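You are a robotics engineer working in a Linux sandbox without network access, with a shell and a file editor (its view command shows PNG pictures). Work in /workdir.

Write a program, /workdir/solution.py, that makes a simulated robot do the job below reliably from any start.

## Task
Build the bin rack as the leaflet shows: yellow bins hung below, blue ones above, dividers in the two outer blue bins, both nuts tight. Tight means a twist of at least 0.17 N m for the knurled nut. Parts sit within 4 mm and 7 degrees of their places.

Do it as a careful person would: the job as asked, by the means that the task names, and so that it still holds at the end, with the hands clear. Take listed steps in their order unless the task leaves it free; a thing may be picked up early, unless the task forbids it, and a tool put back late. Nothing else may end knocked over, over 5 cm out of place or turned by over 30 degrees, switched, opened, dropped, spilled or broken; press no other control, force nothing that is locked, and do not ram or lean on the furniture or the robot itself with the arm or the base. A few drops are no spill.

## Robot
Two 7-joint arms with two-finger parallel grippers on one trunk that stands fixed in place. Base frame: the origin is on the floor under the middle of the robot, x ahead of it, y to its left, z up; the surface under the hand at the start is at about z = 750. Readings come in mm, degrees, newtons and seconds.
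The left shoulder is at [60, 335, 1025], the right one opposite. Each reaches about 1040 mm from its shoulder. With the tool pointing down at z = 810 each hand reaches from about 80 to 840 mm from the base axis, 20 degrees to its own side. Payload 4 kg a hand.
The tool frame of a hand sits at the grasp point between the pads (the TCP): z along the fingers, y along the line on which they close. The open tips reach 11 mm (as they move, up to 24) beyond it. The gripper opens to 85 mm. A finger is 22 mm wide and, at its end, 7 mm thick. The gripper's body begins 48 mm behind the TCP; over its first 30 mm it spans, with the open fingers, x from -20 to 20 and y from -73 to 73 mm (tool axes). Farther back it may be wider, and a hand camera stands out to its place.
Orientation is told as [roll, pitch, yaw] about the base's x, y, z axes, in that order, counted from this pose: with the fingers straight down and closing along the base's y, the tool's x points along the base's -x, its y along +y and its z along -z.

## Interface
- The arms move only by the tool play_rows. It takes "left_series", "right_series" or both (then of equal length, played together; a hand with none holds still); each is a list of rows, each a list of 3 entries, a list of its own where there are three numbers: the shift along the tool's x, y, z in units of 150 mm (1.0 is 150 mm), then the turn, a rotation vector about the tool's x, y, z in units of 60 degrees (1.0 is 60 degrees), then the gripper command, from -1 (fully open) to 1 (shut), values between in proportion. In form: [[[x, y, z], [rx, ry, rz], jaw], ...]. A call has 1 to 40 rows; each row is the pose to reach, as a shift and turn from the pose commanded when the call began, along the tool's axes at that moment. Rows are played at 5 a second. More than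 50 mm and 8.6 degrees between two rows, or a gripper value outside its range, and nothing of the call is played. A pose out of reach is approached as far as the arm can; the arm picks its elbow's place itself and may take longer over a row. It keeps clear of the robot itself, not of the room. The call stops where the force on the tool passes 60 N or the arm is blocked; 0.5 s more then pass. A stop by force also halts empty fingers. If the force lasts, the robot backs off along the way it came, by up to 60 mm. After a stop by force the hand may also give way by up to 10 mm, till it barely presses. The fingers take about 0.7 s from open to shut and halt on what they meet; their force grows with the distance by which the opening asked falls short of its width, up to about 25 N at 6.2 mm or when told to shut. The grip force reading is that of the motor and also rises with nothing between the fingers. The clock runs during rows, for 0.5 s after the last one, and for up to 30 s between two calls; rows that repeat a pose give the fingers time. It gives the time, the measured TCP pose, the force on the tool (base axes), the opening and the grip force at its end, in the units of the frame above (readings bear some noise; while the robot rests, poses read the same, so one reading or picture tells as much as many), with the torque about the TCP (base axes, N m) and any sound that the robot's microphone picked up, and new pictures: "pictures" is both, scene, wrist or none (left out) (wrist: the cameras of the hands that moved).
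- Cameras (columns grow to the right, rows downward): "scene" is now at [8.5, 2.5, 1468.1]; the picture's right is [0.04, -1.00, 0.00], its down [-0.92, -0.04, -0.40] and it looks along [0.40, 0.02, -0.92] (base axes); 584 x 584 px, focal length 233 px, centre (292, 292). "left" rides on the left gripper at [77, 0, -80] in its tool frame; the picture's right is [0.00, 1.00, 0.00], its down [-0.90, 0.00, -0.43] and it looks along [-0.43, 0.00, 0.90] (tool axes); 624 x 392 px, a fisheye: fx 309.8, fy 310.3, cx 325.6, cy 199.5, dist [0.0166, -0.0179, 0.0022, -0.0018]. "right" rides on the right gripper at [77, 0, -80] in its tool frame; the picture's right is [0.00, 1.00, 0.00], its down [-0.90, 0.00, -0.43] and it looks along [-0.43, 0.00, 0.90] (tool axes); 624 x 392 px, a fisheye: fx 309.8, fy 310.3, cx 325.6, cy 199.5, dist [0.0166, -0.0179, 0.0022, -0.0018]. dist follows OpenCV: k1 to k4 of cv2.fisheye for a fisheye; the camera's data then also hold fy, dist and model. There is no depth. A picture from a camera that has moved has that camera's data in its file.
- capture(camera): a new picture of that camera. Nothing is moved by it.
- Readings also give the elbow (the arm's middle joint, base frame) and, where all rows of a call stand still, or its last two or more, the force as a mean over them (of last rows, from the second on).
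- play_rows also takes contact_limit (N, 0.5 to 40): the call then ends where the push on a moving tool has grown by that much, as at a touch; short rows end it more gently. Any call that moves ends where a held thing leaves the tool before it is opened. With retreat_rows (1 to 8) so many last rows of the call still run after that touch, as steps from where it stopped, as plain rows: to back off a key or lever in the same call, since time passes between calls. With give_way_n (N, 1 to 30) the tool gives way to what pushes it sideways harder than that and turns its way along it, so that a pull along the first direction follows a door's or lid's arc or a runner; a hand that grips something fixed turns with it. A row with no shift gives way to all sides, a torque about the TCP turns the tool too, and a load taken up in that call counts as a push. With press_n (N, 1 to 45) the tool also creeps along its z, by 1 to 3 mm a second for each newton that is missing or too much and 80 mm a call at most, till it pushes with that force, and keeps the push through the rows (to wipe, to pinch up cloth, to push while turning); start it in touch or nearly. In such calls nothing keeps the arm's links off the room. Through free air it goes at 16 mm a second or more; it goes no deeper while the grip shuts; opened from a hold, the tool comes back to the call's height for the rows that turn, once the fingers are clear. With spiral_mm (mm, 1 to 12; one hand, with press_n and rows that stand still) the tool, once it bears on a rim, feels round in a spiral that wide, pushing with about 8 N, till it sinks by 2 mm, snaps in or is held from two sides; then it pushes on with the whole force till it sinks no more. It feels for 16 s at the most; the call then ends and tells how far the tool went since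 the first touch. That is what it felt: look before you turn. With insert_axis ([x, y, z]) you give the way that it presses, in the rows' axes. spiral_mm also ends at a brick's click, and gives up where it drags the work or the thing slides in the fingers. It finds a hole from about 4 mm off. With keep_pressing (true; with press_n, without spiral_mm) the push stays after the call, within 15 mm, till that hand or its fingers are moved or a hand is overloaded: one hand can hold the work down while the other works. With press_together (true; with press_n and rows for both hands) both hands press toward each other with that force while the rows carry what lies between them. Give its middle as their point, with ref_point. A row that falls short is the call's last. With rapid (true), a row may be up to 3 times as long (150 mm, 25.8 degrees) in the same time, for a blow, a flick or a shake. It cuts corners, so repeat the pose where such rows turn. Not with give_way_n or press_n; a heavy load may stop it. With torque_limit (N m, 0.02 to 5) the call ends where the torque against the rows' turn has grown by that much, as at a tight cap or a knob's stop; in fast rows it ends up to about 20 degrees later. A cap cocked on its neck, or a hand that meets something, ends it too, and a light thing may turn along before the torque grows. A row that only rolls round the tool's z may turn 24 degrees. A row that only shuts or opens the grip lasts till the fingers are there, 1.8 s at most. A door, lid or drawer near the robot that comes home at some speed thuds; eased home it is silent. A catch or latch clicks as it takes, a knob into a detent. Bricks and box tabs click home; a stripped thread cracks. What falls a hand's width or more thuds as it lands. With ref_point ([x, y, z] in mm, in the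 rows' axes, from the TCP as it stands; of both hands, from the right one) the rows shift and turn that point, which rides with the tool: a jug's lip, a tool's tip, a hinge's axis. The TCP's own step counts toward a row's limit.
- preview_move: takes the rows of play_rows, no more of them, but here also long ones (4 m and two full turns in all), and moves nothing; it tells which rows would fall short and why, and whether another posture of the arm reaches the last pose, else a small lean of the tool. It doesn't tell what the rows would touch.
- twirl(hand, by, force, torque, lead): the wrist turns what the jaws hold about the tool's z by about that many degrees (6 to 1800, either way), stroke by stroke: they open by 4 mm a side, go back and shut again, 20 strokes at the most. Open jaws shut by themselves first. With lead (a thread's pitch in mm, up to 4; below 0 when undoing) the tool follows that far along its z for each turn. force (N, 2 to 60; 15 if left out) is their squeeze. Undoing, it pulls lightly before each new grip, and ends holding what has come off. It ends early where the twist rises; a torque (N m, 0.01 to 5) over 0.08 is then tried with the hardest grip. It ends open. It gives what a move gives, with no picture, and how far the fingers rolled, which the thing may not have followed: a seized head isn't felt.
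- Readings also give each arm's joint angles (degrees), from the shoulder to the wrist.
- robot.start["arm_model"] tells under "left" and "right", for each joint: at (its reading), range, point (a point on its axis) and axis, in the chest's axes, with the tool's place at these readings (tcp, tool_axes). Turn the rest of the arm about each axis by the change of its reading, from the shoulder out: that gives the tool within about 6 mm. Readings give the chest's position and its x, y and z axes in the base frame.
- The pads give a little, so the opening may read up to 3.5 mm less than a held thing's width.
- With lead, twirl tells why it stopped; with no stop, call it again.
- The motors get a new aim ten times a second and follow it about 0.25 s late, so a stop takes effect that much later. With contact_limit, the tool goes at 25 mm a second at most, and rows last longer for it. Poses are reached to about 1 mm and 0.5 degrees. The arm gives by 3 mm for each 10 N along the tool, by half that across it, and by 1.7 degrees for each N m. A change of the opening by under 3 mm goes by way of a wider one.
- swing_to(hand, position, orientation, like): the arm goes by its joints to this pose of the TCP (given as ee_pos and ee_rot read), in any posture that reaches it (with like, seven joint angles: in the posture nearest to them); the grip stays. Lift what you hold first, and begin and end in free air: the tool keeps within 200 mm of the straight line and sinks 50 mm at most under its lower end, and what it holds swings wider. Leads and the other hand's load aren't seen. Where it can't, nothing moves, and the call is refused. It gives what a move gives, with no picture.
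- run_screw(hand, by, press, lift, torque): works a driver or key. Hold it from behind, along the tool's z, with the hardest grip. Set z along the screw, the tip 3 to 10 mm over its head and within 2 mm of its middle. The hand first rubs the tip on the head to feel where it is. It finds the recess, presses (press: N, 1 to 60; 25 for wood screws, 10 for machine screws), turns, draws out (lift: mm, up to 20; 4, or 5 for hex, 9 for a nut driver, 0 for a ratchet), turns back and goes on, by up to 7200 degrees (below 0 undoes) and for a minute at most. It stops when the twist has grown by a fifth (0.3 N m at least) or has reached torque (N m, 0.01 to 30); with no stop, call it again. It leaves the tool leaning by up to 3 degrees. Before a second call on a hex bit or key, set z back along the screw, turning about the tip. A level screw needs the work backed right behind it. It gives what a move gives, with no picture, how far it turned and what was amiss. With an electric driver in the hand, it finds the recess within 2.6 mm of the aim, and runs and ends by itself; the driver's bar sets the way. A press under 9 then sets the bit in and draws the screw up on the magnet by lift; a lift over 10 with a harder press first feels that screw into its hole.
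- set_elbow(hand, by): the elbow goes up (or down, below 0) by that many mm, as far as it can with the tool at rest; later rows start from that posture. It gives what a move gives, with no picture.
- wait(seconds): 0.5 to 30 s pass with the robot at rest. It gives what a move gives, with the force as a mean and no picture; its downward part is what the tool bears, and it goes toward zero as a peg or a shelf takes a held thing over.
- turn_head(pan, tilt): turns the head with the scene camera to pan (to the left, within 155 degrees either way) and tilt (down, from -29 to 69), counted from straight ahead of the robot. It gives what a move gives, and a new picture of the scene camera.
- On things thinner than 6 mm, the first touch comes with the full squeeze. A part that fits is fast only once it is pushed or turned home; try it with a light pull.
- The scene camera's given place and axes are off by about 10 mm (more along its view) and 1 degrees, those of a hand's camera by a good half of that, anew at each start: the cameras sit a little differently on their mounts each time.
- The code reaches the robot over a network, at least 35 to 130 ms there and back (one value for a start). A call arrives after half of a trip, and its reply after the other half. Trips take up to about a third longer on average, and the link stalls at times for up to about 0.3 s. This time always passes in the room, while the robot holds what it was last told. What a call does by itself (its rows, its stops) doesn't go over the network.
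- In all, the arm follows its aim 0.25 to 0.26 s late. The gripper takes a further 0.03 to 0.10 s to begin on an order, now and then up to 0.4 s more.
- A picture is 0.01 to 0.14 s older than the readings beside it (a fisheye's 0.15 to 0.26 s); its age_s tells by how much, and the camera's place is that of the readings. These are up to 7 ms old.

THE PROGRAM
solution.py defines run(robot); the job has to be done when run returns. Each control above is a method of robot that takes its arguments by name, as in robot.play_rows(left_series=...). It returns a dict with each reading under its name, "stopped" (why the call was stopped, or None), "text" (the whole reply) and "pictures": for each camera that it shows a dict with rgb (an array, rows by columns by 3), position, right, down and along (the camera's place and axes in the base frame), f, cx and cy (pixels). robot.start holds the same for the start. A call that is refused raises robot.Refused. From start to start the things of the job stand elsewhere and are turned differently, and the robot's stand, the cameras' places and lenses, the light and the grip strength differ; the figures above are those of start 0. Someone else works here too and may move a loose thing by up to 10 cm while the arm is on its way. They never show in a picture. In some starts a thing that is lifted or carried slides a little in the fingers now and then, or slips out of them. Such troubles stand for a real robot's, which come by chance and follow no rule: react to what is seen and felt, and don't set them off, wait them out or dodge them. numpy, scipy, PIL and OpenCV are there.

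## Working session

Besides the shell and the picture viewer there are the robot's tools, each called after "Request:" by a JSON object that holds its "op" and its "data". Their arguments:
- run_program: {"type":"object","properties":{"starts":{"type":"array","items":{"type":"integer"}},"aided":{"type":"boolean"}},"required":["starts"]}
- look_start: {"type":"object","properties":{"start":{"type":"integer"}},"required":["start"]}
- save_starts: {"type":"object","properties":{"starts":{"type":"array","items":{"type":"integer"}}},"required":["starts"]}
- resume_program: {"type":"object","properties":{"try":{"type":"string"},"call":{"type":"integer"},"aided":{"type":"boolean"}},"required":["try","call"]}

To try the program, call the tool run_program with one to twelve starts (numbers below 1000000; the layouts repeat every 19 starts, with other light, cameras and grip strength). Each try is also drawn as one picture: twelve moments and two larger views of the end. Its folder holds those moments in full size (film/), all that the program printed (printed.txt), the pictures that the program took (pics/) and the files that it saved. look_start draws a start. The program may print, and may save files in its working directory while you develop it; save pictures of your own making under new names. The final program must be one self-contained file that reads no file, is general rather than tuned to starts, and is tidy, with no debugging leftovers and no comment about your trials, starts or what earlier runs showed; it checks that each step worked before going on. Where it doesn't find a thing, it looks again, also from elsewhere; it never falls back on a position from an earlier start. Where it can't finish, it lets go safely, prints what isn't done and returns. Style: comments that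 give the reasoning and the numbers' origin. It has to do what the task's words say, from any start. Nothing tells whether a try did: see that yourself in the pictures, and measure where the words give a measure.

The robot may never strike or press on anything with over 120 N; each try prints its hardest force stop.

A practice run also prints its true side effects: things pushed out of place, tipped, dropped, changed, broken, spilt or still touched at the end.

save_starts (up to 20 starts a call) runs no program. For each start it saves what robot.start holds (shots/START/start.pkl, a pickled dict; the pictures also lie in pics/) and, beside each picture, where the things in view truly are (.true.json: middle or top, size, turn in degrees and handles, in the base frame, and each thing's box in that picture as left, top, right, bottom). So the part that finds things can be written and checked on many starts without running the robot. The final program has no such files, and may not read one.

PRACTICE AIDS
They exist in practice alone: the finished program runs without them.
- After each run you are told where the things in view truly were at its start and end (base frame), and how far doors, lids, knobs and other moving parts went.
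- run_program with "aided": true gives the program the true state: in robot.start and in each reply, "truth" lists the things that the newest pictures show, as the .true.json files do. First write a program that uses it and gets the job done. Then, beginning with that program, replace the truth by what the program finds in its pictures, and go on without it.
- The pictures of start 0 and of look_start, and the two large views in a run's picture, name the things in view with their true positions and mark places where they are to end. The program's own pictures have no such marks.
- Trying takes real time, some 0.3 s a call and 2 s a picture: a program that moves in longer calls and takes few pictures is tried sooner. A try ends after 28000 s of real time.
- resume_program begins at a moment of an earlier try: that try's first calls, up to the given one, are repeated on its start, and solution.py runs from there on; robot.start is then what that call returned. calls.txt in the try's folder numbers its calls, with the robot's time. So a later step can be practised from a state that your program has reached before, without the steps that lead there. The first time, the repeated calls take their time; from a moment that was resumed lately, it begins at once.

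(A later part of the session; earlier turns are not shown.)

```bash
cd /workdir; ls -ld --time-style=full-iso runs/036* runs/037* | cut -c30- | head -4; grep -E 'PROBE|twirl|STANCE|END|STOP' runs/036_start30/dev.txt | cut -c1-200
```

```text
8 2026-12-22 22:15:11.570963947 +0000 runs/036_start30
4 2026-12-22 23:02:25.326842886 +0000 runs/037_start20
4 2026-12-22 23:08:34.642827108 +0000 runs/037_start21
4 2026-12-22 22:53:36.722865468 +0000 runs/037_start22
#693 t1739 STANCE left -23.87 16 55 30
#798 t2023 swing STOP 3 (the torque grew by the amount asked; the commanded e [0. 0. 0. 0. 0. 0.] F [0.7 -0.3 0.6] M [-0.01 0.04 0.03] w 24.7
PROBE 1 30 0:-0.01 1:0.08 2:0.06 3:0.09 4:0.09 6:0.06 8:0.09 12:0.09 16:0.05 22:-0.00 30:-0.02
  #866 twirl {'hand': 'left', 'by': 14, 'force': 15, 'torque': 0.26, 'lead': 1.25} | fingers rolled: 14.0 / strokes: 2
#871 t2123 swing STOP 2 (the torque grew by the amount asked; the commanded e [0. 0. 0. 0. 0. 0.] F [2. -1.2 -0.5] M [0.04 -0.03 0.03] w 24.2
PROBE 1 30 0:-0.05 1:-0.00 2:0.02 3:0.06 4:0.07 6:0.07 8:0.12 12:0.05 16:0.06 22:-0.00 30:-0.07
  #939 twirl {'hand': 'left', 'by': 14, 'force': 15, 'torque': 0.26, 'lead': 1.25} | fingers rolled: 1.0 / strokes: 2 / stopped: the twist at the wrist rose to the torque asked for
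  #943 twirl {'hand': 'left', 'by': 14, 'force': 15, 'torque': 0.26, 'lead': 1.25} | fingers rolled: 14.0 / strokes: 2
#948 t2237 swing STOP 3 (the torque grew by the amount asked; the commanded e [0. 0. 0. 0. 0. 0.] F [0.4 -1.3 -0.6] M [-0.01 0.04 0.14] w 24.2
PROBE 1 30 0:-0.06 1:-0.06 2:-0.02 3:0.02 4:0.06 6:0.10 8:0.06 12:0.13 16:0.11 22:0.03 30:0.01
  #1016 twirl {'hand': 'left', 'by': 14, 'force': 15, 'torque': 0.26, 'lead': 1.25} | fingers rolled: 14.0 / strokes: 1
#1021 t2329 swing STOP 3 (the torque grew by the amount asked; the commanded e [0. 0. 0. 0. 0. 0.] F [-0.7 -0.7 0.9] M [-0.09 0.11 0.17] w 23.6
PROBE 1 30 0:-0.05 1:-0.04 2:-0.05 3:-0.05 4:0.02 6:0.07 8:0.08 12:0.10 16:0.06 22:0.03 30:-0.04
  #1089 twirl {'hand': 'left', 'by': 14, 'force': 15, 'torque': 0.26, 'lead': 1.25} | fingers rolled: 14.0 / strokes: 1
#1094 t2420 swing STOP 3 (the torque grew by the amount asked; the commanded e [0. 0. 0. 0. 0. 0.] F [-0.3 0.1 -0.5] M [0.08 -0.08 0.06] w 24.2
PROBE 1 30 0:-0.02 1:-0.03 2:-0.06 3:-0.03 4:-0.06 6:0.05 8:0.06 12:0.13 16:0.11 22:0.07 30:-0.01
  #1162 twirl {'hand': 'left', 'by': 14, 'force': 15, 'torque': 0.26, 'lead': 1.25} | fingers rolled: 14.0 / strokes: 1
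#1167 t2511 swing STOP 4 (the torque grew by the amount asked; the commanded e [0. 0. 0. 0. 0. 0.] F [-0.2 0.8 0.2] M [0.08 0.03 0.13] w 24.1
PROBE 1 30 0:-0.06 1:-0.05 2:-0.05 3:-0.04 4:-0.02 6:0.00 8:0.08 12:0.10 16:0.11 22:0.04 30:0.01
  #1235 twirl {'hand': 'left', 'by': 14, 'force': 15, 'torque': 0.26, 'lead': 1.25} | fingers rolled: 14.0 / strokes: 1
#1240 t2604 swing STOP 4 (the torque grew by the amount asked; the commanded e [0. 0. 0. 0. 0. 0.] F [1.2 -0.7 0.6] M [0.05 -0.01 0.12] w 23.8
PROBE 1 30 0:-0.06 1:-0.01 2:-0.05 3:-0.08 4:-0.06 6:-0.03 8:0.06 12:0.09 16:0.06 22:0.03 30:-0.00
  #1308 twirl {'hand': 'left', 'by': 14, 'force': 15, 'torque': 0.26, 'lead': 1.25} | fingers rolled: 14.0 / strokes: 1
#1313 t2697 swing STOP 4 (the torque grew by the amount asked; the commanded e [0. 0. 0. 0. 0. 0.] F [-0.3 -1.4 -0.2] M [-0.02 -0.05 0.14] w 24.0
PROBE 1 30 0:-0.03 1:0.03 2:-0.02 3:-0.05 4:-0.03 6:0.05 8:0.04 12:0.15 16:0.11 22:0.09 30:-0.00
  #1381 twirl {'hand': 'left', 'by': 14, 'force': 15, 'torque': 0.26, 'lead': 1.25} | fingers rolled: 14.0 / strokes: 1
#1386 t2788 swing STOP 4 (the torque grew by the amount asked; the commanded e [0. 0. 0. 0. 0. 0.] F [0.8 -0.3 -0.4] M [0.1 -0.02 0.12] w 24.7
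PROBE 1 30 0:-0.04 1:-0.01 2:-0.00 3:-0.06 4:-0.05 6:0.01 8:0.08 12:0.04 16:0.08 22:0.06 30:0.00
  #1454 twirl {'hand': 'left', 'by': 14, 'force': 15, 'torque': 0.26, 'lead': 1.25} | fingers rolled: 14.0 / strokes: 1
#1459 t2879 swing STOP 4 (the torque grew by the amount asked; the commanded e [0. 0. 0. 0. 0. 0.] F [0. -1.9 -1. ] M [-0.1 -0.06 0.02] w 24.2
PROBE 1 30 0:-0.01 1:-0.01 2:-0.00 3:-0.01 4:-0.05 6:-0.05 8:0.05 12:0.06 16:0.13 22:0.03 30:0.02
  #1527 twirl {'hand': 'left', 'by': 14, 'force': 15, 'torque': 0.26, 'lead': 1.25} | fingers rolled: 14.0 / strokes: 1
#1532 t2971 swing STOP 4 (the torque grew by the amount asked; the commanded e [0. 0. 0. 0. 0. 0.] F [0.9 -0.4 -0.5] M [0.02 -0.01 0.18] w 24.1
PROBE 1 30 0:0.01 1:-0.01 2:0.01 3:-0.05 4:-0.02 6:-0.00 8:0.09 12:0.08 16:0.11 22:0.04 30:0.02
  #1600 twirl {'hand': 'left', 'by': 14, 'force': 15, 'torque': 0.26, 'lead': 1.25} | fingers rolled: 14.0 / strokes: 1
#1605 t3061 swing STOP 5 (the torque grew by the amount asked; the commanded e [0. 0. 0. 0. 0. 0.] F [0.3 -0.1 -0.1] M [-0. -0.04 0.05] w 23.7
PROBE 1 30 0:-0.02 1:-0.02 2:-0.01 3:-0.03 4:-0.06 6:-0.06 8:0.04 12:0.09 16:0.10 22:0.07 30:0.01
  #1673 twirl {'hand': 'left', 'by': 14, 'force': 15, 'torque': 0.26, 'lead': 1.25} | fingers rolled: 14.0 / strokes: 1
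#1678 t3154 swing STOP 4 (the torque grew by the amount asked; the commanded e [0. 0. 0. 0. 0. 0.] F [-0.1 -0. 0.9] M [-0.07 -0.01 0.11] w 24.0
PROBE 1 30 0:-0.00 1:0.02 2:-0.05 3:0.02 4:-0.02 6:-0.04 8:-0.00 12:0.13 16:0.14 22:0.10 30:0.02
  #1746 twirl {'hand': 'left', 'by': 14, 'force': 15, 'torque': 0.26, 'lead': 1.25} | fingers rolled: 14.0 / strokes: 1
#1751 t3247 swing STOP 5 (the torque grew by the amount asked; the commanded e [0. 0. 0. 0. 0. 0.] F [0.7 -1.3 -0.9] M [0.14 0.06 0.1 ] w 24.1
PROBE 1 30 0:-0.03 1:-0.01 2:0.02 3:-0.02 4:-0.04 6:-0.04 8:0.03 12:0.08 16:0.13 22:0.09 30:-0.02
  #1819 twirl {'hand': 'left', 'by': 14, 'force': 15, 'torque': 0.26, 'lead': 1.25} | fingers rolled: 14.0 / strokes: 1
#1824 t3338 swing STOP 5 (the torque grew by the amount asked; the commanded e [0. 0. 0. 0. 0. 0.] F [-0.5 -2. -1.2] M [-0.04 0.04 0.12] w 23.8
PROBE 1 30 0:-0.04 1:0.00 2:-0.01 3:-0.02 4:-0.06 6:-0.06 8:-0.02 12:0.04 16:0.11 22:0.10 30:0.01
  #1892 twirl {'hand': 'left', 'by': 14, 'force': 15, 'torque': 0.26, 'lead': 1.25} | fingers rolled: 14.0 / strokes: 1
#1897 t3431 swing STOP 5 (the torque grew by the amount asked; the commanded e [0. 0. 0. 0. 0. 0.] F [0.8 0.9 -1.2] M [0.03 0.04 -0.03] w 24.4
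PROBE 1 30 0:0.02 1:0.04 2:0.02 3:0.01 4:-0.01 6:-0.02 8:-0.04 12:0.05 16:0.09 22:0.04 30:-0.00
  #1965 twirl {'hand': 'left', 'by': 14, 'force': 15, 'torque': 0.26, 'lead': 1.25} | fingers rolled: 14.0 / strokes: 1
#1970 t3523 swing STOP 4 (the torque grew by the amount asked; the commanded e [0. 0. 0. 0. 0. 0.] F [-0.2 -0.9 0.3] M [-0.02 -0.07 0.08] w 24.4
PROBE 1 30 0:0.00 1:-0.00 2:0.01 3:-0.00 4:0.01 6:-0.03 8:-0.04 12:0.08 16:0.13 22:0.13 30:0.04
  #2038 twirl {'hand': 'left', 'by': 14, 'force': 15, 'torque': 0.26, 'lead': 1.25} | fingers rolled: 14.0 / strokes: 1
#2043 t3617 swing STOP 5 (the torque grew by the amount asked; the commanded e [0. 0. 0. 0. 0. 0.] F [1.8 -1.2 -1.3] M [-0.03 0.01 0.15] w 23.8
PROBE 1 30 0:-0.04 1:-0.00 2:-0.02 3:-0.00 4:0.02 6:-0.03 8:-0.08 12:0.05 16:0.09 22:0.07 30:0.02
  #2111 twirl {'hand': 'left', 'by': 14, 'force': 15, 'torque': 0.26, 'lead': 1.25} | fingers rolled: 14.0 / strokes: 1
#2116 t3710 swing STOP 5 (the torque grew by the amount asked; the commanded e [0. 0. 0. 0. 0. 0.] F [0.9 -1.3 1.2] M [-0.03 0.04 0.17] w 24.0
PROBE 1 30 0:-0.03 1:-0.07 2:-0.01 3:0.02 4:-0.04 6:-0.06 8:-0.07 12:0.01 16:0.08 22:0.14 30:-0.00
  #2184 twirl {'hand': 'left', 'by': 14, 'force': 15, 'torque': 0.26, 'lead': 1.25} | fingers rolled: 14.0 / strokes: 1
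#2189 t3803 swing STOP 4 (the torque grew by the amount asked; the commanded e [0. 0. 0. 0. 0. 0.] F [1.2 0. -0.4] M [-0.07 0.05 0.1 ] w 24.1
PROBE 1 30 0:-0.03 1:0.02 2:-0.00 3:-0.03 4:-0.03 6:-0.02 8:-0.08 12:0.03 16:0.06 22:0.12 30:-0.02
  #2257 twirl {'hand': 'left', 'by': 14, 'force': 15, 'torque': 0.26, 'lead': 1.25} | fingers rolled: 14.0 / strokes: 1
#2262 t3897 swing STOP 5 (the torque grew by the amount asked; the commanded e [0. 0. 0. 0. 0. 0.] F [1.3 0. 0.5] M [-0.01 0.02 0.12] w 23.9
PROBE 1 30 0:0.00 1:0.05 2:0.00 3:-0.01 4:0.01 6:-0.01 8:-0.08 12:0.04 16:0.09 22:0.07 30:0.02
  #2330 twirl {'hand': 'left', 'by': 14, 'force': 15, 'torque': 0.26, 'lead': 1.25} | fingers rolled: 14.0 / strokes: 1
#2335 t3990 swing STOP 6 (the torque grew by the amount asked; the commanded e [0. 0. 0. 0. 0. 0.] F [1.2 0.2 -0.1] M [-0.01 0.02 0.05] w 24.5
PROBE 1 30 0:-0.01 1:0.06 2:0.03 3:0.01 4:0.01 6:-0.02 8:-0.05 12:0.02 16:0.10 22:0.06 30:0.01
  #2403 twirl {'hand': 'left', 'by': 14, 'force': 15, 'torque': 0.26, 'lead': 1.25} | fingers rolled: 14.0 / strokes: 1
#2408 t4082 swing STOP 6 (the torque grew by the amount asked; the commanded e [0. 0. 0. 0. 0. 0.] F [0.1 0.6 -0.2] M [-0.01 -0.07 0.04] w 24.0
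PROBE 1 30 0:-0.01 1:0.02 2:0.05 3:0.00 4:-0.04 6:-0.03 8:-0.01 12:0.02 16:0.05 22:0.11 30:0.04
  #2476 twirl {'hand': 'left', 'by': 14, 'force': 15, 'torque': 0.26, 'lead': 1.25} | fingers rolled: 14.0 / strokes: 1
#2481 t4174 swing STOP 6 (the torque grew by the amount asked; the commanded e [0. 0. 0. 0. 0. 0.] F [-0.4 -0.2 0.2] M [-0.03 -0.07 0.03] w 23.9
PROBE 1 30 0:-0.03 1:0.06 2:0.03 3:0.01 4:-0.02 6:-0.02 8:-0.04 12:-0.02 16:0.06 22:0.09 30:0.05
  #2549 twirl {'hand': 'left', 'by': 14, 'force': 15, 'torque': 0.26, 'lead': 1.25} | fingers rolled: 14.0 / strokes: 1
#2554 t4266 swing STOP 6 (the torque grew by the amount asked; the commanded e [0. 0. 0. 0. 0. 0.] F [1. -1.6 -1.6] M [-0.02 0.09 0.12] w 23.9
PROBE 1 30 0:0.03 1:0.06 2:0.05 3:0.02 4:0.03 6:-0.01 8:-0.03 12:-0.02 16:0.09 22:0.17 30:0.08
PROBE 1 30 0:0.01 1:0.02 2:0.03 3:0.05 4:0.03 6:-0.04 8:0.02 12:-0.07 16:0.01 22:0.06 30:0.01
PROBE -1 30 0:-0.00 1:-0.02 2:0.01 3:0.03 4:0.03 6:0.00 8:0.02 12:0.04 16:-0.02 22:-0.05 30:-0.03
#2749 t4492 NUT END 0 3.17
```

```bash
cd /workdir; cp tmp/solution_033.py solution.py; ls -l --time-style=+%H:%M runs/037_start31 | head -12; cat runs/037_start31/printed.txt runs/037_start31/dev.txt | tail -5; ls runs/037_start31/pics | wc -l; ls -ld --time-style=+%H:%M runs/037* | awk '{print $6,$7}' | tr '\n' ' '; echo; grep -A22 -m1 'PLAN sleeve \[415' runs/037_start56/dev.txt | cut -c1-170
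```

```text
total 1232
-rw-r--r-- 1 agent agent    188 00:00 calls.txt
-rw-r--r-- 1 agent agent      7 22:17 dev.txt
drwxr-xr-x 2 agent agent   4096 22:21 film
-rw-r--r-- 1 agent agent 868154 00:00 film.png
drwxr-xr-x 2 agent agent   4096 22:18 pics
-rw-r--r-- 1 agent agent      0 22:17 printed.txt
-rw-r--r-- 1 agent agent 328777 22:17 solution.py
-rw-r--r-- 1 agent agent    592 22:17 state0000.bin
-rw-r--r-- 1 agent agent   2033 22:17 truth0001.pkl
-rw-r--r-- 1 agent agent   2033 22:17 truth0002.pkl
-rw-r--r-- 1 agent agent   2033 22:17 truth0003.pkl
SNAP 0
46
23:02 runs/037_start20 23:08 runs/037_start21 22:53 runs/037_start22 23:39 runs/037_start24 22:50 runs/037_start26 22:21 runs/037_start31 22:58 runs/037_start34 23:11 runs/037_start35 23:11 runs/037_start36 23:18 runs/037_start42 23:09 runs/037_start48 22:44 runs/037_start56 
```

```bash
cd /workdir; ls; wc -l src/*.py dev/*.py; ls runs | tail -30
```

```text
__pycache__
dev
pics
runs
shots
solution.py
src
start0
surv
tmp
    74 src/p1_geom.py
    89 src/p2_cam.py
   109 src/p3a_shape.py
   118 src/p3b_parts.py
    99 src/p4_arm.py
   205 src/p5_hand.py
   244 src/p6_fit.py
   248 src/p7_find.py
   127 src/p85_seat.py
   310 src/p8_plan.py
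   140 src/p90_job.py
   291 src/p92_look.py
   144 src/p94_work.py
   119 src/p96_nut.py
   202 src/p98_job.py
    28 dev/base0.py
    50 dev/base1.py
    33 dev/base2.py
    52 dev/cal0.py
    32 dev/cal1.py
    14 dev/cal2.py
    10 dev/crop.py
    96 dev/d_base.py
    89 dev/fitgeo.py
    72 dev/geo.py
    72 dev/lib.py
    28 dev/lib0.py
    15 dev/m1.py
    13 dev/m2.py
    33 dev/m3.py
    14 dev/m4.py
    77 dev/m5.py
    60 dev/m6.py
    13 dev/m7.py
    13 dev/m8.py
    53 dev/m9.py
    16 dev/m_q.py
    23 dev/m_survey.py
    32 dev/m_survey2.py
   106 dev/old_shape.py
    11 dev/show.py
    11 dev/sub.py
    11 dev/t_cal.py
    15 dev/t_clut.py
    18 dev/t_clut2.py
    19 dev/t_find.py
    11 dev/t_foot.py
    18 dev/t_foot2.py
    24 dev/t_foot3.py
    23 dev/t_gap.py
    39 dev/t_plan.py
    14 dev/t_route.py
    13 dev/t_tub.py
    63 dev/t_walk.py
  3853 total
027_start8
028_start8
029_start8
030_start8
031_start8
032_start8
033_start19
033_start23
033_start25
033_start28
033_start29
033_start30
033_start32
033_start33
033_start37
034_start32
035_start30
036_start30
037_start20
037_start21
037_start22
037_start24
037_start26
037_start31
037_start34
037_start35
037_start36
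037_start42
037_start48
037_start56
```

```bash
cd /workdir; cat src/p90_job.py src/p92_look.py
```

```text
# ----------------------------------------------------------------------------
# The leaflet
# ----------------------------------------------------------------------------
RAIL_TOP, STACK_TOP = 35.8, 145.5
THREAD = 9.0  # a nut slides over the stud's plain tip and comes to rest this far above its seat
FLAT = ("rail", "sign", "divider")
HOVER = 26.0  # a part waits this far over its entry, in case it has slid down in the fingers


class Place:
    """Where a part belongs: its pose on the part in another place, or with no carrier on the table.

    entry: how far above its seat the part first meets its carrier.
    """

    def __init__(self, kind, colour, carrier, offset, entry):
        self.kind, self.colour, self.carrier, self.entry = kind, colour or COLOURS[kind], carrier, entry
        self.offset, self.part, self.tight = offset, None, False
        self.rise = entry + HOVER
        self.lead = np.array([0, -8.0 if kind == "bin" else 0.0, self.rise])  # a bin's wall has to pass the rail's top

    @property
    def pose(self):
        return (self.carrier.part or self.carrier).pose @ self.offset if self.carrier else self.offset

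    def suits(self, part):
        return (part.kind, part.colour) == (self.kind, self.colour) and not part.placed

    def miss(self, part):
        """How far a part is off this place: (mm at its middle, degrees)."""
        shift = part.middle - apply(self.pose, part.shape.middle)
        shift[2] = max(shift[2], 0.4 * shift[2])  # nothing sinks into its seat: that is mostly the picture's error
        return np.linalg.norm(shift), min(gap(self.pose, part.pose @ S)[1] for S in SYMMETRIES[self.kind])

    def book(self, part):
        part.placed, self.part = True, part
        if part.kind != "bin":  # the others are guided more closely than they can be measured
            part.pose = self.pose

    def __str__(self):
        return f"{self.colour} bin" if self.kind == "bin" else self.kind


def slot(bin_place):
    return Place("divider", None, bin_place, pose([0, SLOT_Y, BIN_WALL]), 37)


def leaflet(foot):
    """The leaflet's steps in their order, each a list of places."""
    base = Place("foot", None, None, foot.pose, 0)
    base.book(foot)

    def on_posts(kind, xs, z):
        return [Place(kind, None, base, pose([x, 0, z]), POST_TOP - z) for x in xs]

    def on_rail(colour, rail):
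        return [Place("bin", colour, rail, pose([x, -HOOK_Y, RAIL_TOP - HOOK_Z]), 11) for x in NOTCHES]

    # Collar, rail, sleeve, rail and sign are stacked: 20 + 36 + 36 + 36 + 17.5 mm.
    lower, upper, posts = on_posts("rail", [0], 20), on_posts("rail", [0], 92), (-POST_X, POST_X)
    blue = on_rail("blue", upper[0])
    return [lower, on_rail("yellow", lower[0]), on_posts("sleeve", posts, 56), upper, blue,
            [slot(blue[0]), slot(blue[-1])], on_posts("sign", [0], 128), on_posts("nut", posts, STACK_TOP + THREAD)]


# ----------------------------------------------------------------------------
# Moving about
# ----------------------------------------------------------------------------
def parking(hand):
    """High over the hand's own side of the table; with a load, well away from the table's edge."""
    x, y = (520, 380) if hand.load else (400, 520)
    return pose([x, SIDE[hand.name] * y, 1080], tool_axes(SIDE[hand.name] * 40))


class Mover:
    """Leads the hands through free air."""

    def __init__(self, robot):
        self.rig, self.world = Rig(robot), World()
        self.steps = []

    def note(self, *words):
        pass

    def path_to(self, hand, goal):
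        """Rows to goal that are clear of the room and that the arm can follow, or None."""
        for legs in self.world.routes(hand, goal):
            path = [T for leg in legs if max(gap(leg[0], leg[-1])) > 0.01 for T in paced(leg, 30 if hand.load else 42)]
            if hand.can_follow(path or [goal]):
                return path or [goal]
        return None

    def follow(self, hand, path, picture=False):
        stop = "no free way" if path is None else hand.play(path, rest=2, picture=picture)
        if stop:
            raise Setback(stop)

    def travel(self, hand, goal, picture=False):
        path = self.path_to(hand, goal)
        if not path:
            self.note("DETOUR", hand.name)
            if not self.rig.other(hand).load:
                self.park(self.rig.other(hand))
            self.park(hand)
            path = self.path_to(hand, goal)
        self.follow(hand, path, picture)

    def park(self, hand):
        """Out of the way, to where the arm can also be set straight."""
        goal = parking(hand)
        path = self.path_to(hand, goal) if max(gap(hand.aim, goal)) > 30 else []
        if path is None:  # rows cannot get there from this posture, but from high up the joints can
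            high = shifted(hand.aim, max(0.0, 1060 - hand.aim[2, 3]) * UP)
            hand.play(hand.way(high, 25))
            if hand.tool[2, 3] < 990:
                raise Setback("no free way")
        elif path:
            self.follow(hand, path)
        if path is None or hand.astray:
            self.rig.call("swing_to", hand=hand.name, position=goal[:3, 3].tolist(),
                          orientation=[0, 0, SIDE[hand.name] * 40],
                          like=joint_angles(hand.name, goal[None])[0][0].tolist())
            hand.lose_aim()

    def lift(self, hand, picture=False):
        """Straight up till the load is clear, of the posts too if it sits on them."""
        part = hand.load
        height = next((h for h in range(55, 190, 15)
                       if self.world.room(part.shape, shifted(part.pose, h * UP), [part]) > 8), 55)
        return hand.play(hand.way(shifted(hand.aim, height * UP), 10), rest=2, picture=picture)

    def draw_back(self, hand):
        """Along the fingers to where the camera shows what they have left."""
        goal = backed(hand.aim, STANDOFF)
        stop = hand.play(hand.way(goal, 15), rest=2, picture=True)
        if stop and "left the tool" in stop:  # a part that leans on a pad still counts as held
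            stop = hand.play(hand.way(goal, 15), rest=2, picture=True)
        return stop


# ----------------------------------------------------------------------------
# Looking: the survey of the table and closer looks
# ----------------------------------------------------------------------------
# Where the left camera looks on the table (x, y), from which height, with which yaw, pitch and
# opening; the right one mirrors it.  Many yaws and openings, as these views also calibrate it.
SURVEY = [(480, 250, 1110, 15, 5, 85), (640, 300, 1090, 25, -10, 60), (560, 60, 1100, 90, 22, 85),
          (560, 280, 1110, 90, 10, 35), (560, 480, 1110, 90, 5, 10), (720, 420, 1100, 180, 22, 85),
          (460, 380, 1100, 180, 5, 60), (660, 150, 1090, 180, 18, 35), (560, 540, 1110, 265, 15, 10),
          (560, 200, 1100, 265, 5, 85)]
TABLE = ((590, -70), (340, 690))  # middle and half size of the part of the table that the arms reach
RACK_SCORE = 0.42  # the rack in its place has half its edges or more borne out, elsewhere a third


def viewpoint(spot, height, R):
    """The tool's pose at which the camera sees a spot from that height, above the fingers in its picture."""
    ray = R @ turn(y=-11) @ UP
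    eye = spot + ray * (height - spot[2]) / ray[2]
    return pose(eye - R @ MOUNT[:3, 3], R)


class Looker(Mover):
    """Keeps the world's model true to what the cameras show."""

    def __init__(self, robot):
        super().__init__(robot)
        self.looks = 0  # each new look is taken from somewhat elsewhere
        self.rack_sure = False  # it was searched for, and found, since the last part went on

    @property
    def rack(self):
        """The foot and all that is on it."""
        return [part for part in self.world.parts if part.placed]

    def open_places(self):
        """The empty places of the first step that has any."""
        return next(filter(None, ([place for place in step if not place.part] for step in self.steps)), [])

    def missing(self):
        """How many parts of each (kind, colour) the leaflet needs beyond the known ones."""
        wanted = collections.Counter((place.kind, place.colour) for step in self.steps for place in step)
        return wanted - collections.Counter((part.kind, part.colour) for part in self.world.parts)

    def tour(self):
        """Views of the whole table, by both hands at once."""
        views, (back, out) = [], [(0, 0), (50, 60), (-10, 110), (80, 20)][self.looks % 4]
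        self.looks += 1
        for x, y, height, yaw, pitch, opening in SURVEY:
            paths = {}
            for hand in self.rig.hands:
                side = SIDE[hand.name]
                hand.order = opening
                goal = viewpoint(np.array([x - back, side * (y + out), 770]), height, tool_axes(side * yaw, pitch))
                paths[hand] = hand.way(goal, 42)
            if self.rig.play(paths, rest=3, picture=True):
                views += [hand.look() for hand in self.rig.hands]
            else:
                views += [hand.view() for hand in self.rig.hands]
        return views

    def circle(self, spot):
        """Near views of a spot from up to six sides, by the hand on its side of the table."""
        hand, views = self.rig.left if spot[1] > 0 else self.rig.right, []
        self.park(self.rig.other(hand))
        hand.order = 85
        self.looks += 1
        for yaw in SIDE[hand.name] * (np.arange(-20, 300, 55) + 18 * (self.looks % 3)):
            tools = np.array([viewpoint(np.r_[spot[:2], 770], height, tool_axes(yaw, pitch, roll))
                              for height in (1000, 1050, 1100) for pitch, roll in
                              ((0, 0), (15, 0), (-15, 0), (10, 20), (10, -20), (30, 0), (-30, 0))])
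            tools = [T for T in tools[reach_margin(hand.name, tools) > 12]
                     if self.world.room(gripper_shape(85), T) > 25]
            path = next(filter(None, (self.path_to(hand, T) for T in tools[:3])), None)
            if path:
                self.follow(hand, path, picture=True)
                views.append(hand.view())
        return views

    def survey(self):
        """Calibrates the hand cameras and finds the kit."""
        views, pairs = self.tour(), []
        own = {hand: [view for view in views if view.hand is hand] for hand in self.rig.hands}
        for hand in self.rig.hands:
            hand.mount = find_mount(own[hand])
            for view in own[hand]:
                view.set_mount(hand.mount)
            matches = matched_rays(own[hand])
            if not matches:
                raise Setback("the pictures show too little")
            hand.mount = level_mount(hand.mount, own[hand], matches)
            pairs += matches
        search, parts = Search(views, *TABLE), []
        for kind, colour, count in KIT:
            parts += search.find(kind, colour, count, parts)
        if not parts or parts[0].kind != "foot":
            raise Setback("the rack's foot is not in sight")
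        for hand in self.rig.hands:
            hand.mount = calibrate(hand.mount, own[hand], [Part(p.kind, p.pose, p.colour) for p in parts])
        for part in parts:
            self.refit(part, search.nearest_views(part), parts)
        self.world.clutter = search.clutter(pairs, parts)
        self.world.grid, self.world.bare = search.grid, search.bareness()
        self.world.parts = [piece for part in parts for piece in pieces(part)]
        self.steps = leaflet(parts[0])

    def look_again(self, near, everywhere):
        """First closely around a spot, then, while anything is missing, over the whole table."""
        views = self.circle(near)
        found = views and self.update(Search(views, near[:2], (230, 230)), near, 170)
        if everywhere or not found:
            for hand in self.rig.hands:
                self.park(hand)
            search = Search(views + self.tour(), *TABLE)
            self.update(search, near, np.inf)
            self.world.bare = search.bareness()

    def update(self, search, near, radius):
        """Checks what lies around a spot and looks there for all that is missing; says if all is found."""
        parts, foot = self.world.parts, self.rack[0]
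        rack_found = foot.shape.distance(apply(inverse(foot.pose), near[None]))[0] > radius or self.find_rack(search)
        for part in [p for p in parts if not p.placed and p.kind != "holder"]:
            if np.linalg.norm((part.middle - near)[:2]) < radius:
                views = search.nearest_views(part)
                score = self.relocate(part, views) * colour_agreement(part, views, parts)
                self.note("check", str(part), part.pose[:3, 3], score)
                if score < LEAST_SCORE[part.kind]:
                    parts.remove(part)
        for place in next((step for step in self.steps if not all(p.part for p in step)), []) if rack_found else []:
            if place.part and place.kind != "nut" and self.faulty(place, search):
                parts.remove(place.part)
                place.part = None
            if not place.part and self.missing()[place.kind, place.colour]:
                self.look_on(place, search)
        if self.missing()["divider", COLOURS["divider"]]:
            self.find_dividers(search)
        for (kind, colour), count in self.missing().items():
            for part in search.find(kind, colour, count, parts):
                self.note("found", part, part.pose, search.nearest_views(part)[::-1], part.score)
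                parts.append(part)
        return rack_found and not self.missing()

    def find_rack(self, search):
        """Fits the rack where it was, or else wherever its plate shows."""
        def fit_at(T):
            move = T @ inverse(foot.pose)
            for part in self.rack:
                part.pose = move @ part.pose
            return self.check_rack(search.nearest_views(foot)[:4], (4, 4, 1, 0, 0, 1.5)), foot.pose

        foot = self.rack[0]
        before, middle = foot.pose, pose(foot.shape.middle)
        best = fit_at(before)
        if best[0] < RACK_SCORE + 0.06:
            starts = [T @ middle @ pose(rotation=turn(z=yaw)) @ inverse(middle)
                      for _, T in search.candidates("foot", foot.colour, turn(), 4) for yaw in (0, 180)]
            best = max([best] + [fit_at(shifted(T, (before[2, 3] - T[2, 3]) * UP)) for T in starts],
                       key=lambda entry: entry[0])
        self.rack_sure = fit_at(best[1] if best[0] > RACK_SCORE else before)[0] > RACK_SCORE
        return self.rack_sure

    def find_dividers(self, search):
        """In the holder's slots and the hung bins', where their edges are too faint for a search."""
        parts = self.world.parts
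        slots = [p.pose @ pose([0, y, 0]) for p in parts if p.kind == "holder" for y in HOLDER_SLOTS]
        slots += [slot(place).pose for place in self.steps[4] if place.part]
        for part in [Part("divider", T) for T in slots]:
            if (self.missing()[part.kind, part.colour] and not any(overlap(part, other) for other in parts)
                    and self.relocate(part, search.nearest_views(part)[:3]) > LEAST_SCORE[part.kind]):
                parts.append(part)
        if self.missing()["divider", COLOURS["divider"]] == 2:  # the holder may have been moved with both
            others = [part for part in parts if part.kind != "holder"]
            for pair in search.find("full holder", None, 1, others):
                parts[:] = others + pieces(pair)

    def look_on(self, place, search):
        """Looks for a part in its place, or caught on the way down to it."""
        part = Part(place.kind, place.pose, place.colour)
        views = search.nearest_views(part)[:4]
        if self.sits(place, part, views):
            place.book(part)
            self.world.parts.append(part)
            return
        tries = []
        for height in np.arange(2, place.entry + 4, 5):
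            part.pose = shifted(place.pose, height * UP)
            score = fit(part, views, self.world.parts, (3, 3, 3, 4, 4, 3), (4, 3, 2, 1.4, 1, 0.7))
            tries.append((score * colour_agreement(part, views, self.world.parts), part.pose))
        score, part.pose = max(tries, key=lambda entry: entry[0])
        self.note("on rack", part, place.pose, views, score)
        if score > LEAST_SCORE[part.kind] + 0.05 and not any(overlap(part, p, 4) for p in self.world.parts if not p.placed):
            self.world.parts.append(part)

    def sits(self, place, part, views):
        """Whether the views show the part in the place, well within the task's 4 mm and 7 degrees."""
        part.pose = place.pose
        score = self.refit(part, views, spread=(2, 2, 2, 2, 2, 1))
        score *= colour_agreement(part, views, self.world.parts)
        distance, angle = place.miss(part)
        self.note("OFF", score, np.r_[(inverse(place.pose) @ part.pose)[:3, 3], turn_vector(inverse(place.pose) @ part.pose)])
        return score > LEAST_SCORE[part.kind] and distance < 3.5 and angle < 5.5

    def faulty(self, place, search):
        """Whether a part that was placed is now plainly gone or off; one that is mostly hidden gets the benefit."""
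        part, before = place.part, place.part.pose
        score = fit(part, search.nearest_views(part), self.world.parts, (1.5, 1.5, 1.5, 1.5, 1.5, 1))
        distance, angle = place.miss(part)
        self.note("review", str(part), score, part.seen, distance, angle)
        if part.kind != "bin" or score < LEAST_SCORE["bin"]:  # a bin has play, and its divider's place goes with it
            part.pose = before
        return part.seen > part.shape.lengths.sum() / 8 and (score < 0.33 or distance > 4.5 or angle > 7)

    def refit(self, part, views, blockers=None, spread=(3, 3, 1.0, 0.5, 0.5, 2), riders=()):
        before = part.pose
        spread = np.array(spread, float)
        if part.kind in ROUND and abs(part.pose[2, 2]) > 0.9:
            spread[5] = 0
        if part.kind == "foot":
            spread[3:5] = 0
            part.pose = pose(part.pose[:3, 3], turn(z=heading(part.pose)))
        blockers = self.world.parts if blockers is None else blockers
        score = fit(part, views, blockers, spread, riders=riders)
        self.note("refit", part, before, views, score)
        return score

    def relocate(self, part, views):
        """Refits from several starts across the picture, since a thin part can lock onto a slot or a shadow."""
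        before, tries = part.pose, []
        across = before[:3, 1] if part.kind in FLAT and lean(before) < 45 else views[0].tool[:3, 1]
        for side in (0, -2.5, 2.5, -5, 5):
            part.pose = shifted(before, side * across)
            tries.append((fit(part, views, self.world.parts, (3, 3, 1, 0.5, 0.5, 1)), part.pose))
        part.pose = max(tries, key=lambda entry: entry[0])[1]
        return self.refit(part, views)

    def check_rack(self, views, spread):
        return self.refit(self.rack[0], views, spread=spread, riders=self.rack[1:])

    def measure_grip(self, hand, view):
        """Finds how the part sits in the fingers: as it did, or slid down between them."""
        part, tool = hand.load, hand.tool
        before, tries = tool @ hand.grip, []
        down = unit(np.cross(tool[:3, 1], np.cross(tool[:3, 1], UP)) + 1e-3 * tool[:3, 2])
        frame = pose(tool[:3, 3], np.c_[np.cross(tool[:3, 1], down), tool[:3, 1], down])
        # Of a round part the fingers leave too little to see to tell its turn, and nothing turns it.
        spread = (0.4, 0, 3, 0, 0, 0) if part.kind in ROUND else (3, 0, 3, 0, 4, 0)
        for slide in (0, -4, 4, 8, 12, 16, 20, 24):
            part.pose = shifted(before, slide * down)
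            score = fit(part, [view], self.world.parts, spread, (5, 3.5, 2.5, 2, 1.4, 1, 0.7, 0.7, 0.7), frame=frame)
            # Chance bears out a third of any outline; a move has to be clearly better than none.
            evidence = part.seen * (score - 0.33) * (0.8 if gap(part.pose, before)[0] > 3 else 1)
            tries.append((evidence, score, part.seen, part.pose))
        evidence, score, part.seen, part.pose = max(tries, key=lambda entry: entry[0])
        self.note("grip", part, before, [view], score)
        if evidence < 3:
            part.pose = before
        hand.grip = inverse(tool) @ part.pose

    def post_watcher(self, hand, holds):
        """Puts the free hand where its camera sees the held part from the side, if there is such a place."""
        watcher = self.rig.other(hand)
        ranges = ((270, 0), (330, 0.5)) if hand.load.kind in LONG else ((195, 0), (250, 0.7))
        options = [(cost + extra, T) for distance, extra in ranges
                   for cost, T in self.world.lookouts(watcher, holds, distance)]
        watcher.order = 10
        for cost, T in sorted(options, key=lambda pair: pair[0])[:8]:
            path = self.path_to(watcher, T)
            if path:
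                self.follow(watcher, path)
                self.note("lookout", cost, T[:3, 3], T[:3, 2])
                if hand.can_follow(holds):
                    return watcher
        self.note("NO LOOKOUT")
        self.park(watcher)
        return None

    def side_view(self, watcher):
        """A picture by the watching hand, moved to where it shows the rack as the working hand found it."""
        view = watcher.look()
        poses = [part.pose for part in self.rack]
        self.check_rack([view], (3, 3, 3, 0, 0, 0.4))
        view.set_mount(inverse(view.tool) @ poses[0] @ inverse(self.rack[0].pose) @ view.camera)
        for part, T in zip(self.rack, poses):
            part.pose = T
        return view

    def observe(self, hand, watcher):
        if watcher:
            self.measure_grip(hand, self.side_view(watcher))
        elif hand.load.kind not in FLAT:
            self.measure_grip(hand, hand.look())
```

```bash
cd /workdir; cat src/p94_work.py src/p96_nut.py
```

```text
# ----------------------------------------------------------------------------
# Handling the parts
# ----------------------------------------------------------------------------
class Worker(Looker):
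    """Takes parts, brings them to the rack and seats them."""

    def sight(self, hand, part, views):
        """Refits a part that a hand is coming to take, from the table or from the other hand."""
        giver = self.rig.other(hand)
        if giver.load is part:
            if len(views) == 1:
                self.measure_grip(giver, views[0])
            self.refit(part, views, spread=(2.5, 2.5, 2.5, 1.5, 1.5, 1.5))
        elif len(views) == 1:
            self.relocate(part, views)
        else:
            self.refit(part, views, spread=(2, 2, 1, 0.5, 0.5, 1.5))
        # The newest view is judged alone: the part may have been moved since the one before.
        if fit(part, views[-1:], self.world.parts, np.zeros(6), (1.0,)) < LEAST_SCORE[part.kind]:
            raise Setback(f"the {part} is not where it was", part)

    def grip(self, hand, part, grasp, symmetry):
        """Closes in on a part with two looks and shuts the fingers on it."""
        self.world.failed.append((hand, grasp))
        hand.order, hand.grasp, hand.tries = grasp.wide, grasp, 0
        held, views = symmetry @ grasp.pose, []
        self.travel(hand, backed(part.pose @ held, STANDOFF), picture=True)
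        views.append(hand.view())
        self.sight(hand, part, views)
        if hand.play(line(hand.aim, backed(part.pose @ held, 32), 8), rest=2, picture=True, contact_limit=6):
            raise Setback(f"the fingers met something above the {part}", part)
        views.append(hand.view())
        self.sight(hand, part, views)
        goal = part.pose @ held
        stop = hand.play([backed(goal, 32), *line(backed(goal, 32), goal, 3)], rest=1, contact_limit=5)
        self.note("down", stop, hand)
        if stop and gap(hand.tool, goal)[0] > 4:
            raise Setback(f"the fingers met something at the {part}", part)
        tips = apply(goal, gripper_shape(round(grasp.width)).corners)[:, 2].min()
        if stop or tips < min(apply(part.pose, part.shape.corners)[:, 2].min(), GROUNDS[1]) + 1.5:
            # Nearer to the table than a picture can tell: touch it, then allow for the tips' swing.
            swing = tip_depth(grasp.width) - tip_depth(grasp.wide)
            if not stop:
                hand.play(line(hand.aim, shifted(goal, -(swing + 4) * UP), 0.7), contact_limit=2.5)
            hand.play([shifted(hand.tool, swing * UP)], rest=1)
        hand.set_opening(0, rest=1)
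        self.note("shut", hand.opening, grasp.width, hand)
        if not hand.holds or hand.opening > grasp.width + 2.5:
            raise Setback(f"the grip on the {part} reads {hand.opening} mm", part)
        # The pads have centred the part and turned it flat to them.
        slip = inverse(hand.tool) @ part.pose @ held
        hand.grip = pose(slip[:3, 3] * [1, 0, 1], turn(y=turn_vector(slip)[1])) @ inverse(grasp.pose)
        hand.load, part.pose = part, hand.tool @ hand.grip

    def take(self, part, move):
        hand = move.hand
        self.park(self.rig.other(hand))
        if hand.astray:
            self.park(hand)
        self.grip(hand, part, move.grasp, inverse(part.pose) @ move.at)
        stop = self.lift(hand, picture=True)
        if stop:
            raise Setback(stop)
        if part.kind not in FLAT:
            self.measure_grip(hand, hand.view())

    def release(self, hand):
        """Opens a little and draws back; gives the view from there."""
        part, hand.load = hand.load, None
        hand.set_opening(hand.grasp.loose, rest=1)
        stop = self.draw_back(hand)
        if stop:
            raise Setback(stop, part)
        return hand.view()

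    def hand_over(self, errand):
        giver, taker = errand.take.hand, errand.put.hand
        self.note("HANDOVER", giver.name, errand.meetings[0][:3, 3], errand.meetings[0][:3, 2])
        self.park(taker)
        self.follow(giver, next(filter(None, (self.path_to(giver, T) for T in errand.meetings)), None))
        self.grip(taker, errand.part, errand.put.grasp, errand.symmetry)
        self.release(giver)
        self.park(giver)

    def bring(self, hand, place, to):
        """Carries the part to just over its place; gives the hand that then watches it, if any."""
        hand.grip = hand.grip @ inverse(inverse(place.pose) @ to)
        hand.load.pose = hand.tool @ hand.grip

        def tool_at(height):
            return place.pose @ pose(height * UP) @ inverse(hand.grip)

        self.travel(hand, place.pose @ pose(place.lead) @ inverse(hand.grip), picture=True)
        view = hand.view()
        if place.kind not in FLAT:
            self.measure_grip(hand, view)
        if not place.carrier:
            return None
        if self.check_rack([view], (2, 2, 0.7, 0, 0, 0.4)) < RACK_SCORE - 0.05 and not self.rack_sure:
            raise Setback("the rack is not where it was", self.rack[0])
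        if place.kind == "divider":
            self.refit(place.carrier.part, [view], spread=(1, 1, 0.7, 1, 1, 0.5))
        hand.raise_elbow()
        if place.kind not in FLAT:
            return None
        return self.post_watcher(hand, [hand.aim, tool_at(place.rise / 2), tool_at(0), backed(tool_at(0), STANDOFF)])

    def seat(self, hand, place, watcher):
        part = hand.load
        seating = Seating(hand, place.pose, lambda: self.observe(hand, watcher), self.note)
        if watcher:
            seating.observe()
        seating.move(place.entry + 8, 4)
        seating.observe()
        seating.weigh()
        seating.move(place.entry + 2, 2)
        seating.feel(max(place.entry - (21 if place.kind != "divider" else 10), 3.5))
        seating.slide(3.5)
        seating.land()
        views = [self.release(hand)] + ([self.side_view(watcher)] if watcher else [])
        if not self.sits(place, part, views):
            raise Setback(f"the {part} does not sit in its place", part)

    def stand(self, hand, place):
        """Down onto the table, or a board on it, by touch."""
        part, seating = hand.load, Seating(hand, place.pose, None, self.note)
        seating.weigh()
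        seating.move(-4, 2, contact_limit=3)
        seating.land()
        self.refit(part, [self.release(hand)], spread=(2, 2, 2, 2, 2, 2))

    def deliver(self, errand):
        """Does the rest of an errand whose part is in the hand."""
        if errand.meetings:
            self.hand_over(errand)
        hand, place = errand.put.hand, errand.place
        watcher = self.bring(hand, place, errand.put.to)
        self.note("BROUGHT", hand, place, watcher)
        if place.carrier:
            self.seat(hand, place, watcher)
        else:
            self.stand(hand, place)


# ----------------------------------------------------------------------------
# Tightening the nuts
# ----------------------------------------------------------------------------
PITCH = 1.25  # the studs are M8
TIGHT = 0.26  # N m: the task's 0.17 and three times the scatter of a torque reading
NUT_OPENING = 38  # twirl opens the fingers about this far between strokes
SMALL_TWIRL = 14  # degrees; a leaning hand that rolls so little keeps its pads nearly flat on the nut


def nut_hold(spot, yaw, lean_):
    """The tool's pose on a nut at spot, leaning about the line on which the fingers close."""
    depth = 9 - lean_ / 6  # past the knurled rim, less far where a lean brings a corner near the sign
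    return pose(spot + 15 * UP, tool_axes(yaw, -lean_)) @ pose((depth - tip_depth(24)) * Z, turn(z=180))


class Tightener(Worker):
    """Runs a nut down its stud.  The last twist is always twirl's, whose grip is harder than that of rows.

    Upright, the wrist can roll all round.  A far stud is reached only with a lean, and there
    the whole hand has to swing about the stud instead, or the pads would tip the rack.
    """

    def least_lean(self, hand, nut, yaw, swing):
        """The lean at which a hand can swing so far to either side of yaw, or None."""
        gripper = gripper_shape(NUT_OPENING)
        for lean_ in range(0, 31, 2):
            tools = np.array([nut_hold(nut.pose[:3, 3], yaw + a, lean_) for a in np.linspace(-swing, swing, 13)])
            if (min(reach_margin(hand.name, shifted(tools, h * UP)).min() for h in (-THREAD, 35)) > 9
                    and min(self.world.room(gripper, shifted(T, NUT_HEIGHT * UP), [nut]) for T in tools) > 3):
                return lean_
        return None

    def nut_stance(self, nut):
        """The hand that is most upright at a nut, its yaw, its lean for twirl, and its swing with the lean for that."""
        stances = []
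        for hand in self.rig.hands:
            way = nut.pose[:3, 3] - shoulder(hand.name)
            yaw = np.degrees(np.arctan2(way[1], way[0]))
            for swing in (55, 40, 25):
                leans = [self.least_lean(hand, nut, yaw, angle) for angle in (SMALL_TWIRL, swing)]
                if None not in leans:
                    stances.append((leans[0] + np.linalg.norm(way) / 1000, hand, yaw, leans[0], swing, leans[1]))
                    break
        if not stances:
            raise Setback("no hand can turn the nut")
        return min(stances, key=lambda stance: stance[0])[1:]

    def measure_nut(self, place, view):
        """The fingers may drag the light rack a little, and the nut's place goes down the stud with it."""
        nut = place.part
        nut.pose = place.pose
        self.check_rack([view], (2, 2, 0, 0, 0, 0.4))
        before = nut.pose
        score = fit(nut, [view], self.world.parts, (2, 2, 0.7, 0, 0, 0))
        self.note("NUT", nut, before, [view], score)
        if score < LEAST_SCORE["nut"]:
            raise Setback("the nut does not show on its stud", nut)
        place.offset[2, 3] += nut.pose[2, 3] - place.pose[2, 3]

    def onto_nut(self, hand, hold):
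        if hand.play(hand.way(shifted(hold, 3 * UP)) + [hold], rest=1):
            raise Setback("the fingers met something at the nut")

    def swing_nut(self, hand, nut, yaw, lean_, swing):
        """One stroke by rows, following the thread; gives the degrees turned and whether the nut has seated."""
        path = [nut_hold(nut.pose[:3, 3] - PITCH * angle / 360 * UP, yaw + swing - angle, lean_)
                for angle in np.linspace(0, 2 * swing, 13)]
        self.onto_nut(hand, path[0])
        hand.set_opening(0, rest=1)
        stop = hand.play(paced(path, 40), rest=1, torque_limit=0.12)  # a free nut takes a third of that
        self.note("swing", stop, hand)
        return gap(path[0], hand.tool)[1], bool(stop)

    def twirl_nut(self, hand, nut, yaw, lean_):
        """Gives the degrees turned and why twirl stopped, if it did."""
        self.onto_nut(hand, nut_hold(nut.pose[:3, 3], yaw + SMALL_TWIRL / 2, lean_))
        reply = self.rig.call("twirl", hand=hand.name, by=SMALL_TWIRL if lean_ else 900, force=15,
                              torque=TIGHT, lead=PITCH)
        hand.lose_aim()
        return reply["fingers rolled"], reply["text"] if reply["stopped"] else ""

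    def tighten(self, place):
        nut = place.part
        nut.pose = place.pose
        hand, yaw, lean_, swing, swing_lean = self.nut_stance(nut)
        self.note("STANCE", hand.name, yaw, lean_, swing, swing_lean)

        def over(height):
            return nut_hold(nut.pose[:3, 3] + height * UP, yaw, lean_)

        self.park(self.rig.other(hand))
        hand.order = NUT_OPENING
        self.travel(hand, over(35), picture=True)
        self.measure_nut(place, hand.view())
        free, firm = True, 0  # firm: how often in a row a freshly set hand has met the full twist
        for _ in range(70):  # the thread is some six turns long
            if lean_ and free:
                turned, seated = self.swing_nut(hand, nut, yaw, swing_lean, swing)
                free = not seated
                if seated: self.note("PROBE", hand, nut, yaw, swing_lean, 1)
            else:
                turned, stop = self.twirl_nut(hand, nut, yaw, lean_)
                free, firm = not stop, firm + 1 if "torque asked for" in stop else 0
            hand.set_opening(NUT_OPENING)
            self.follow(hand, hand.way(over(3)), picture=True)
            place.offset[2, 3] -= PITCH * turned / 360
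            self.measure_nut(place, hand.view())
            if firm == 2:
                break
        self.note("PROBE", hand, nut, yaw, swing_lean, -1)
        self.follow(hand, hand.way(over(38), 15))
        left = place.offset[2, 3] - STACK_TOP
        self.note("NUT END", firm, left)
        if firm < 2 or left > 0.6 * THREAD:
            raise Setback(f"the nut is not tight, {left:.0f} mm over its seat", nut)
        place.tight = True
        place.book(nut)
```

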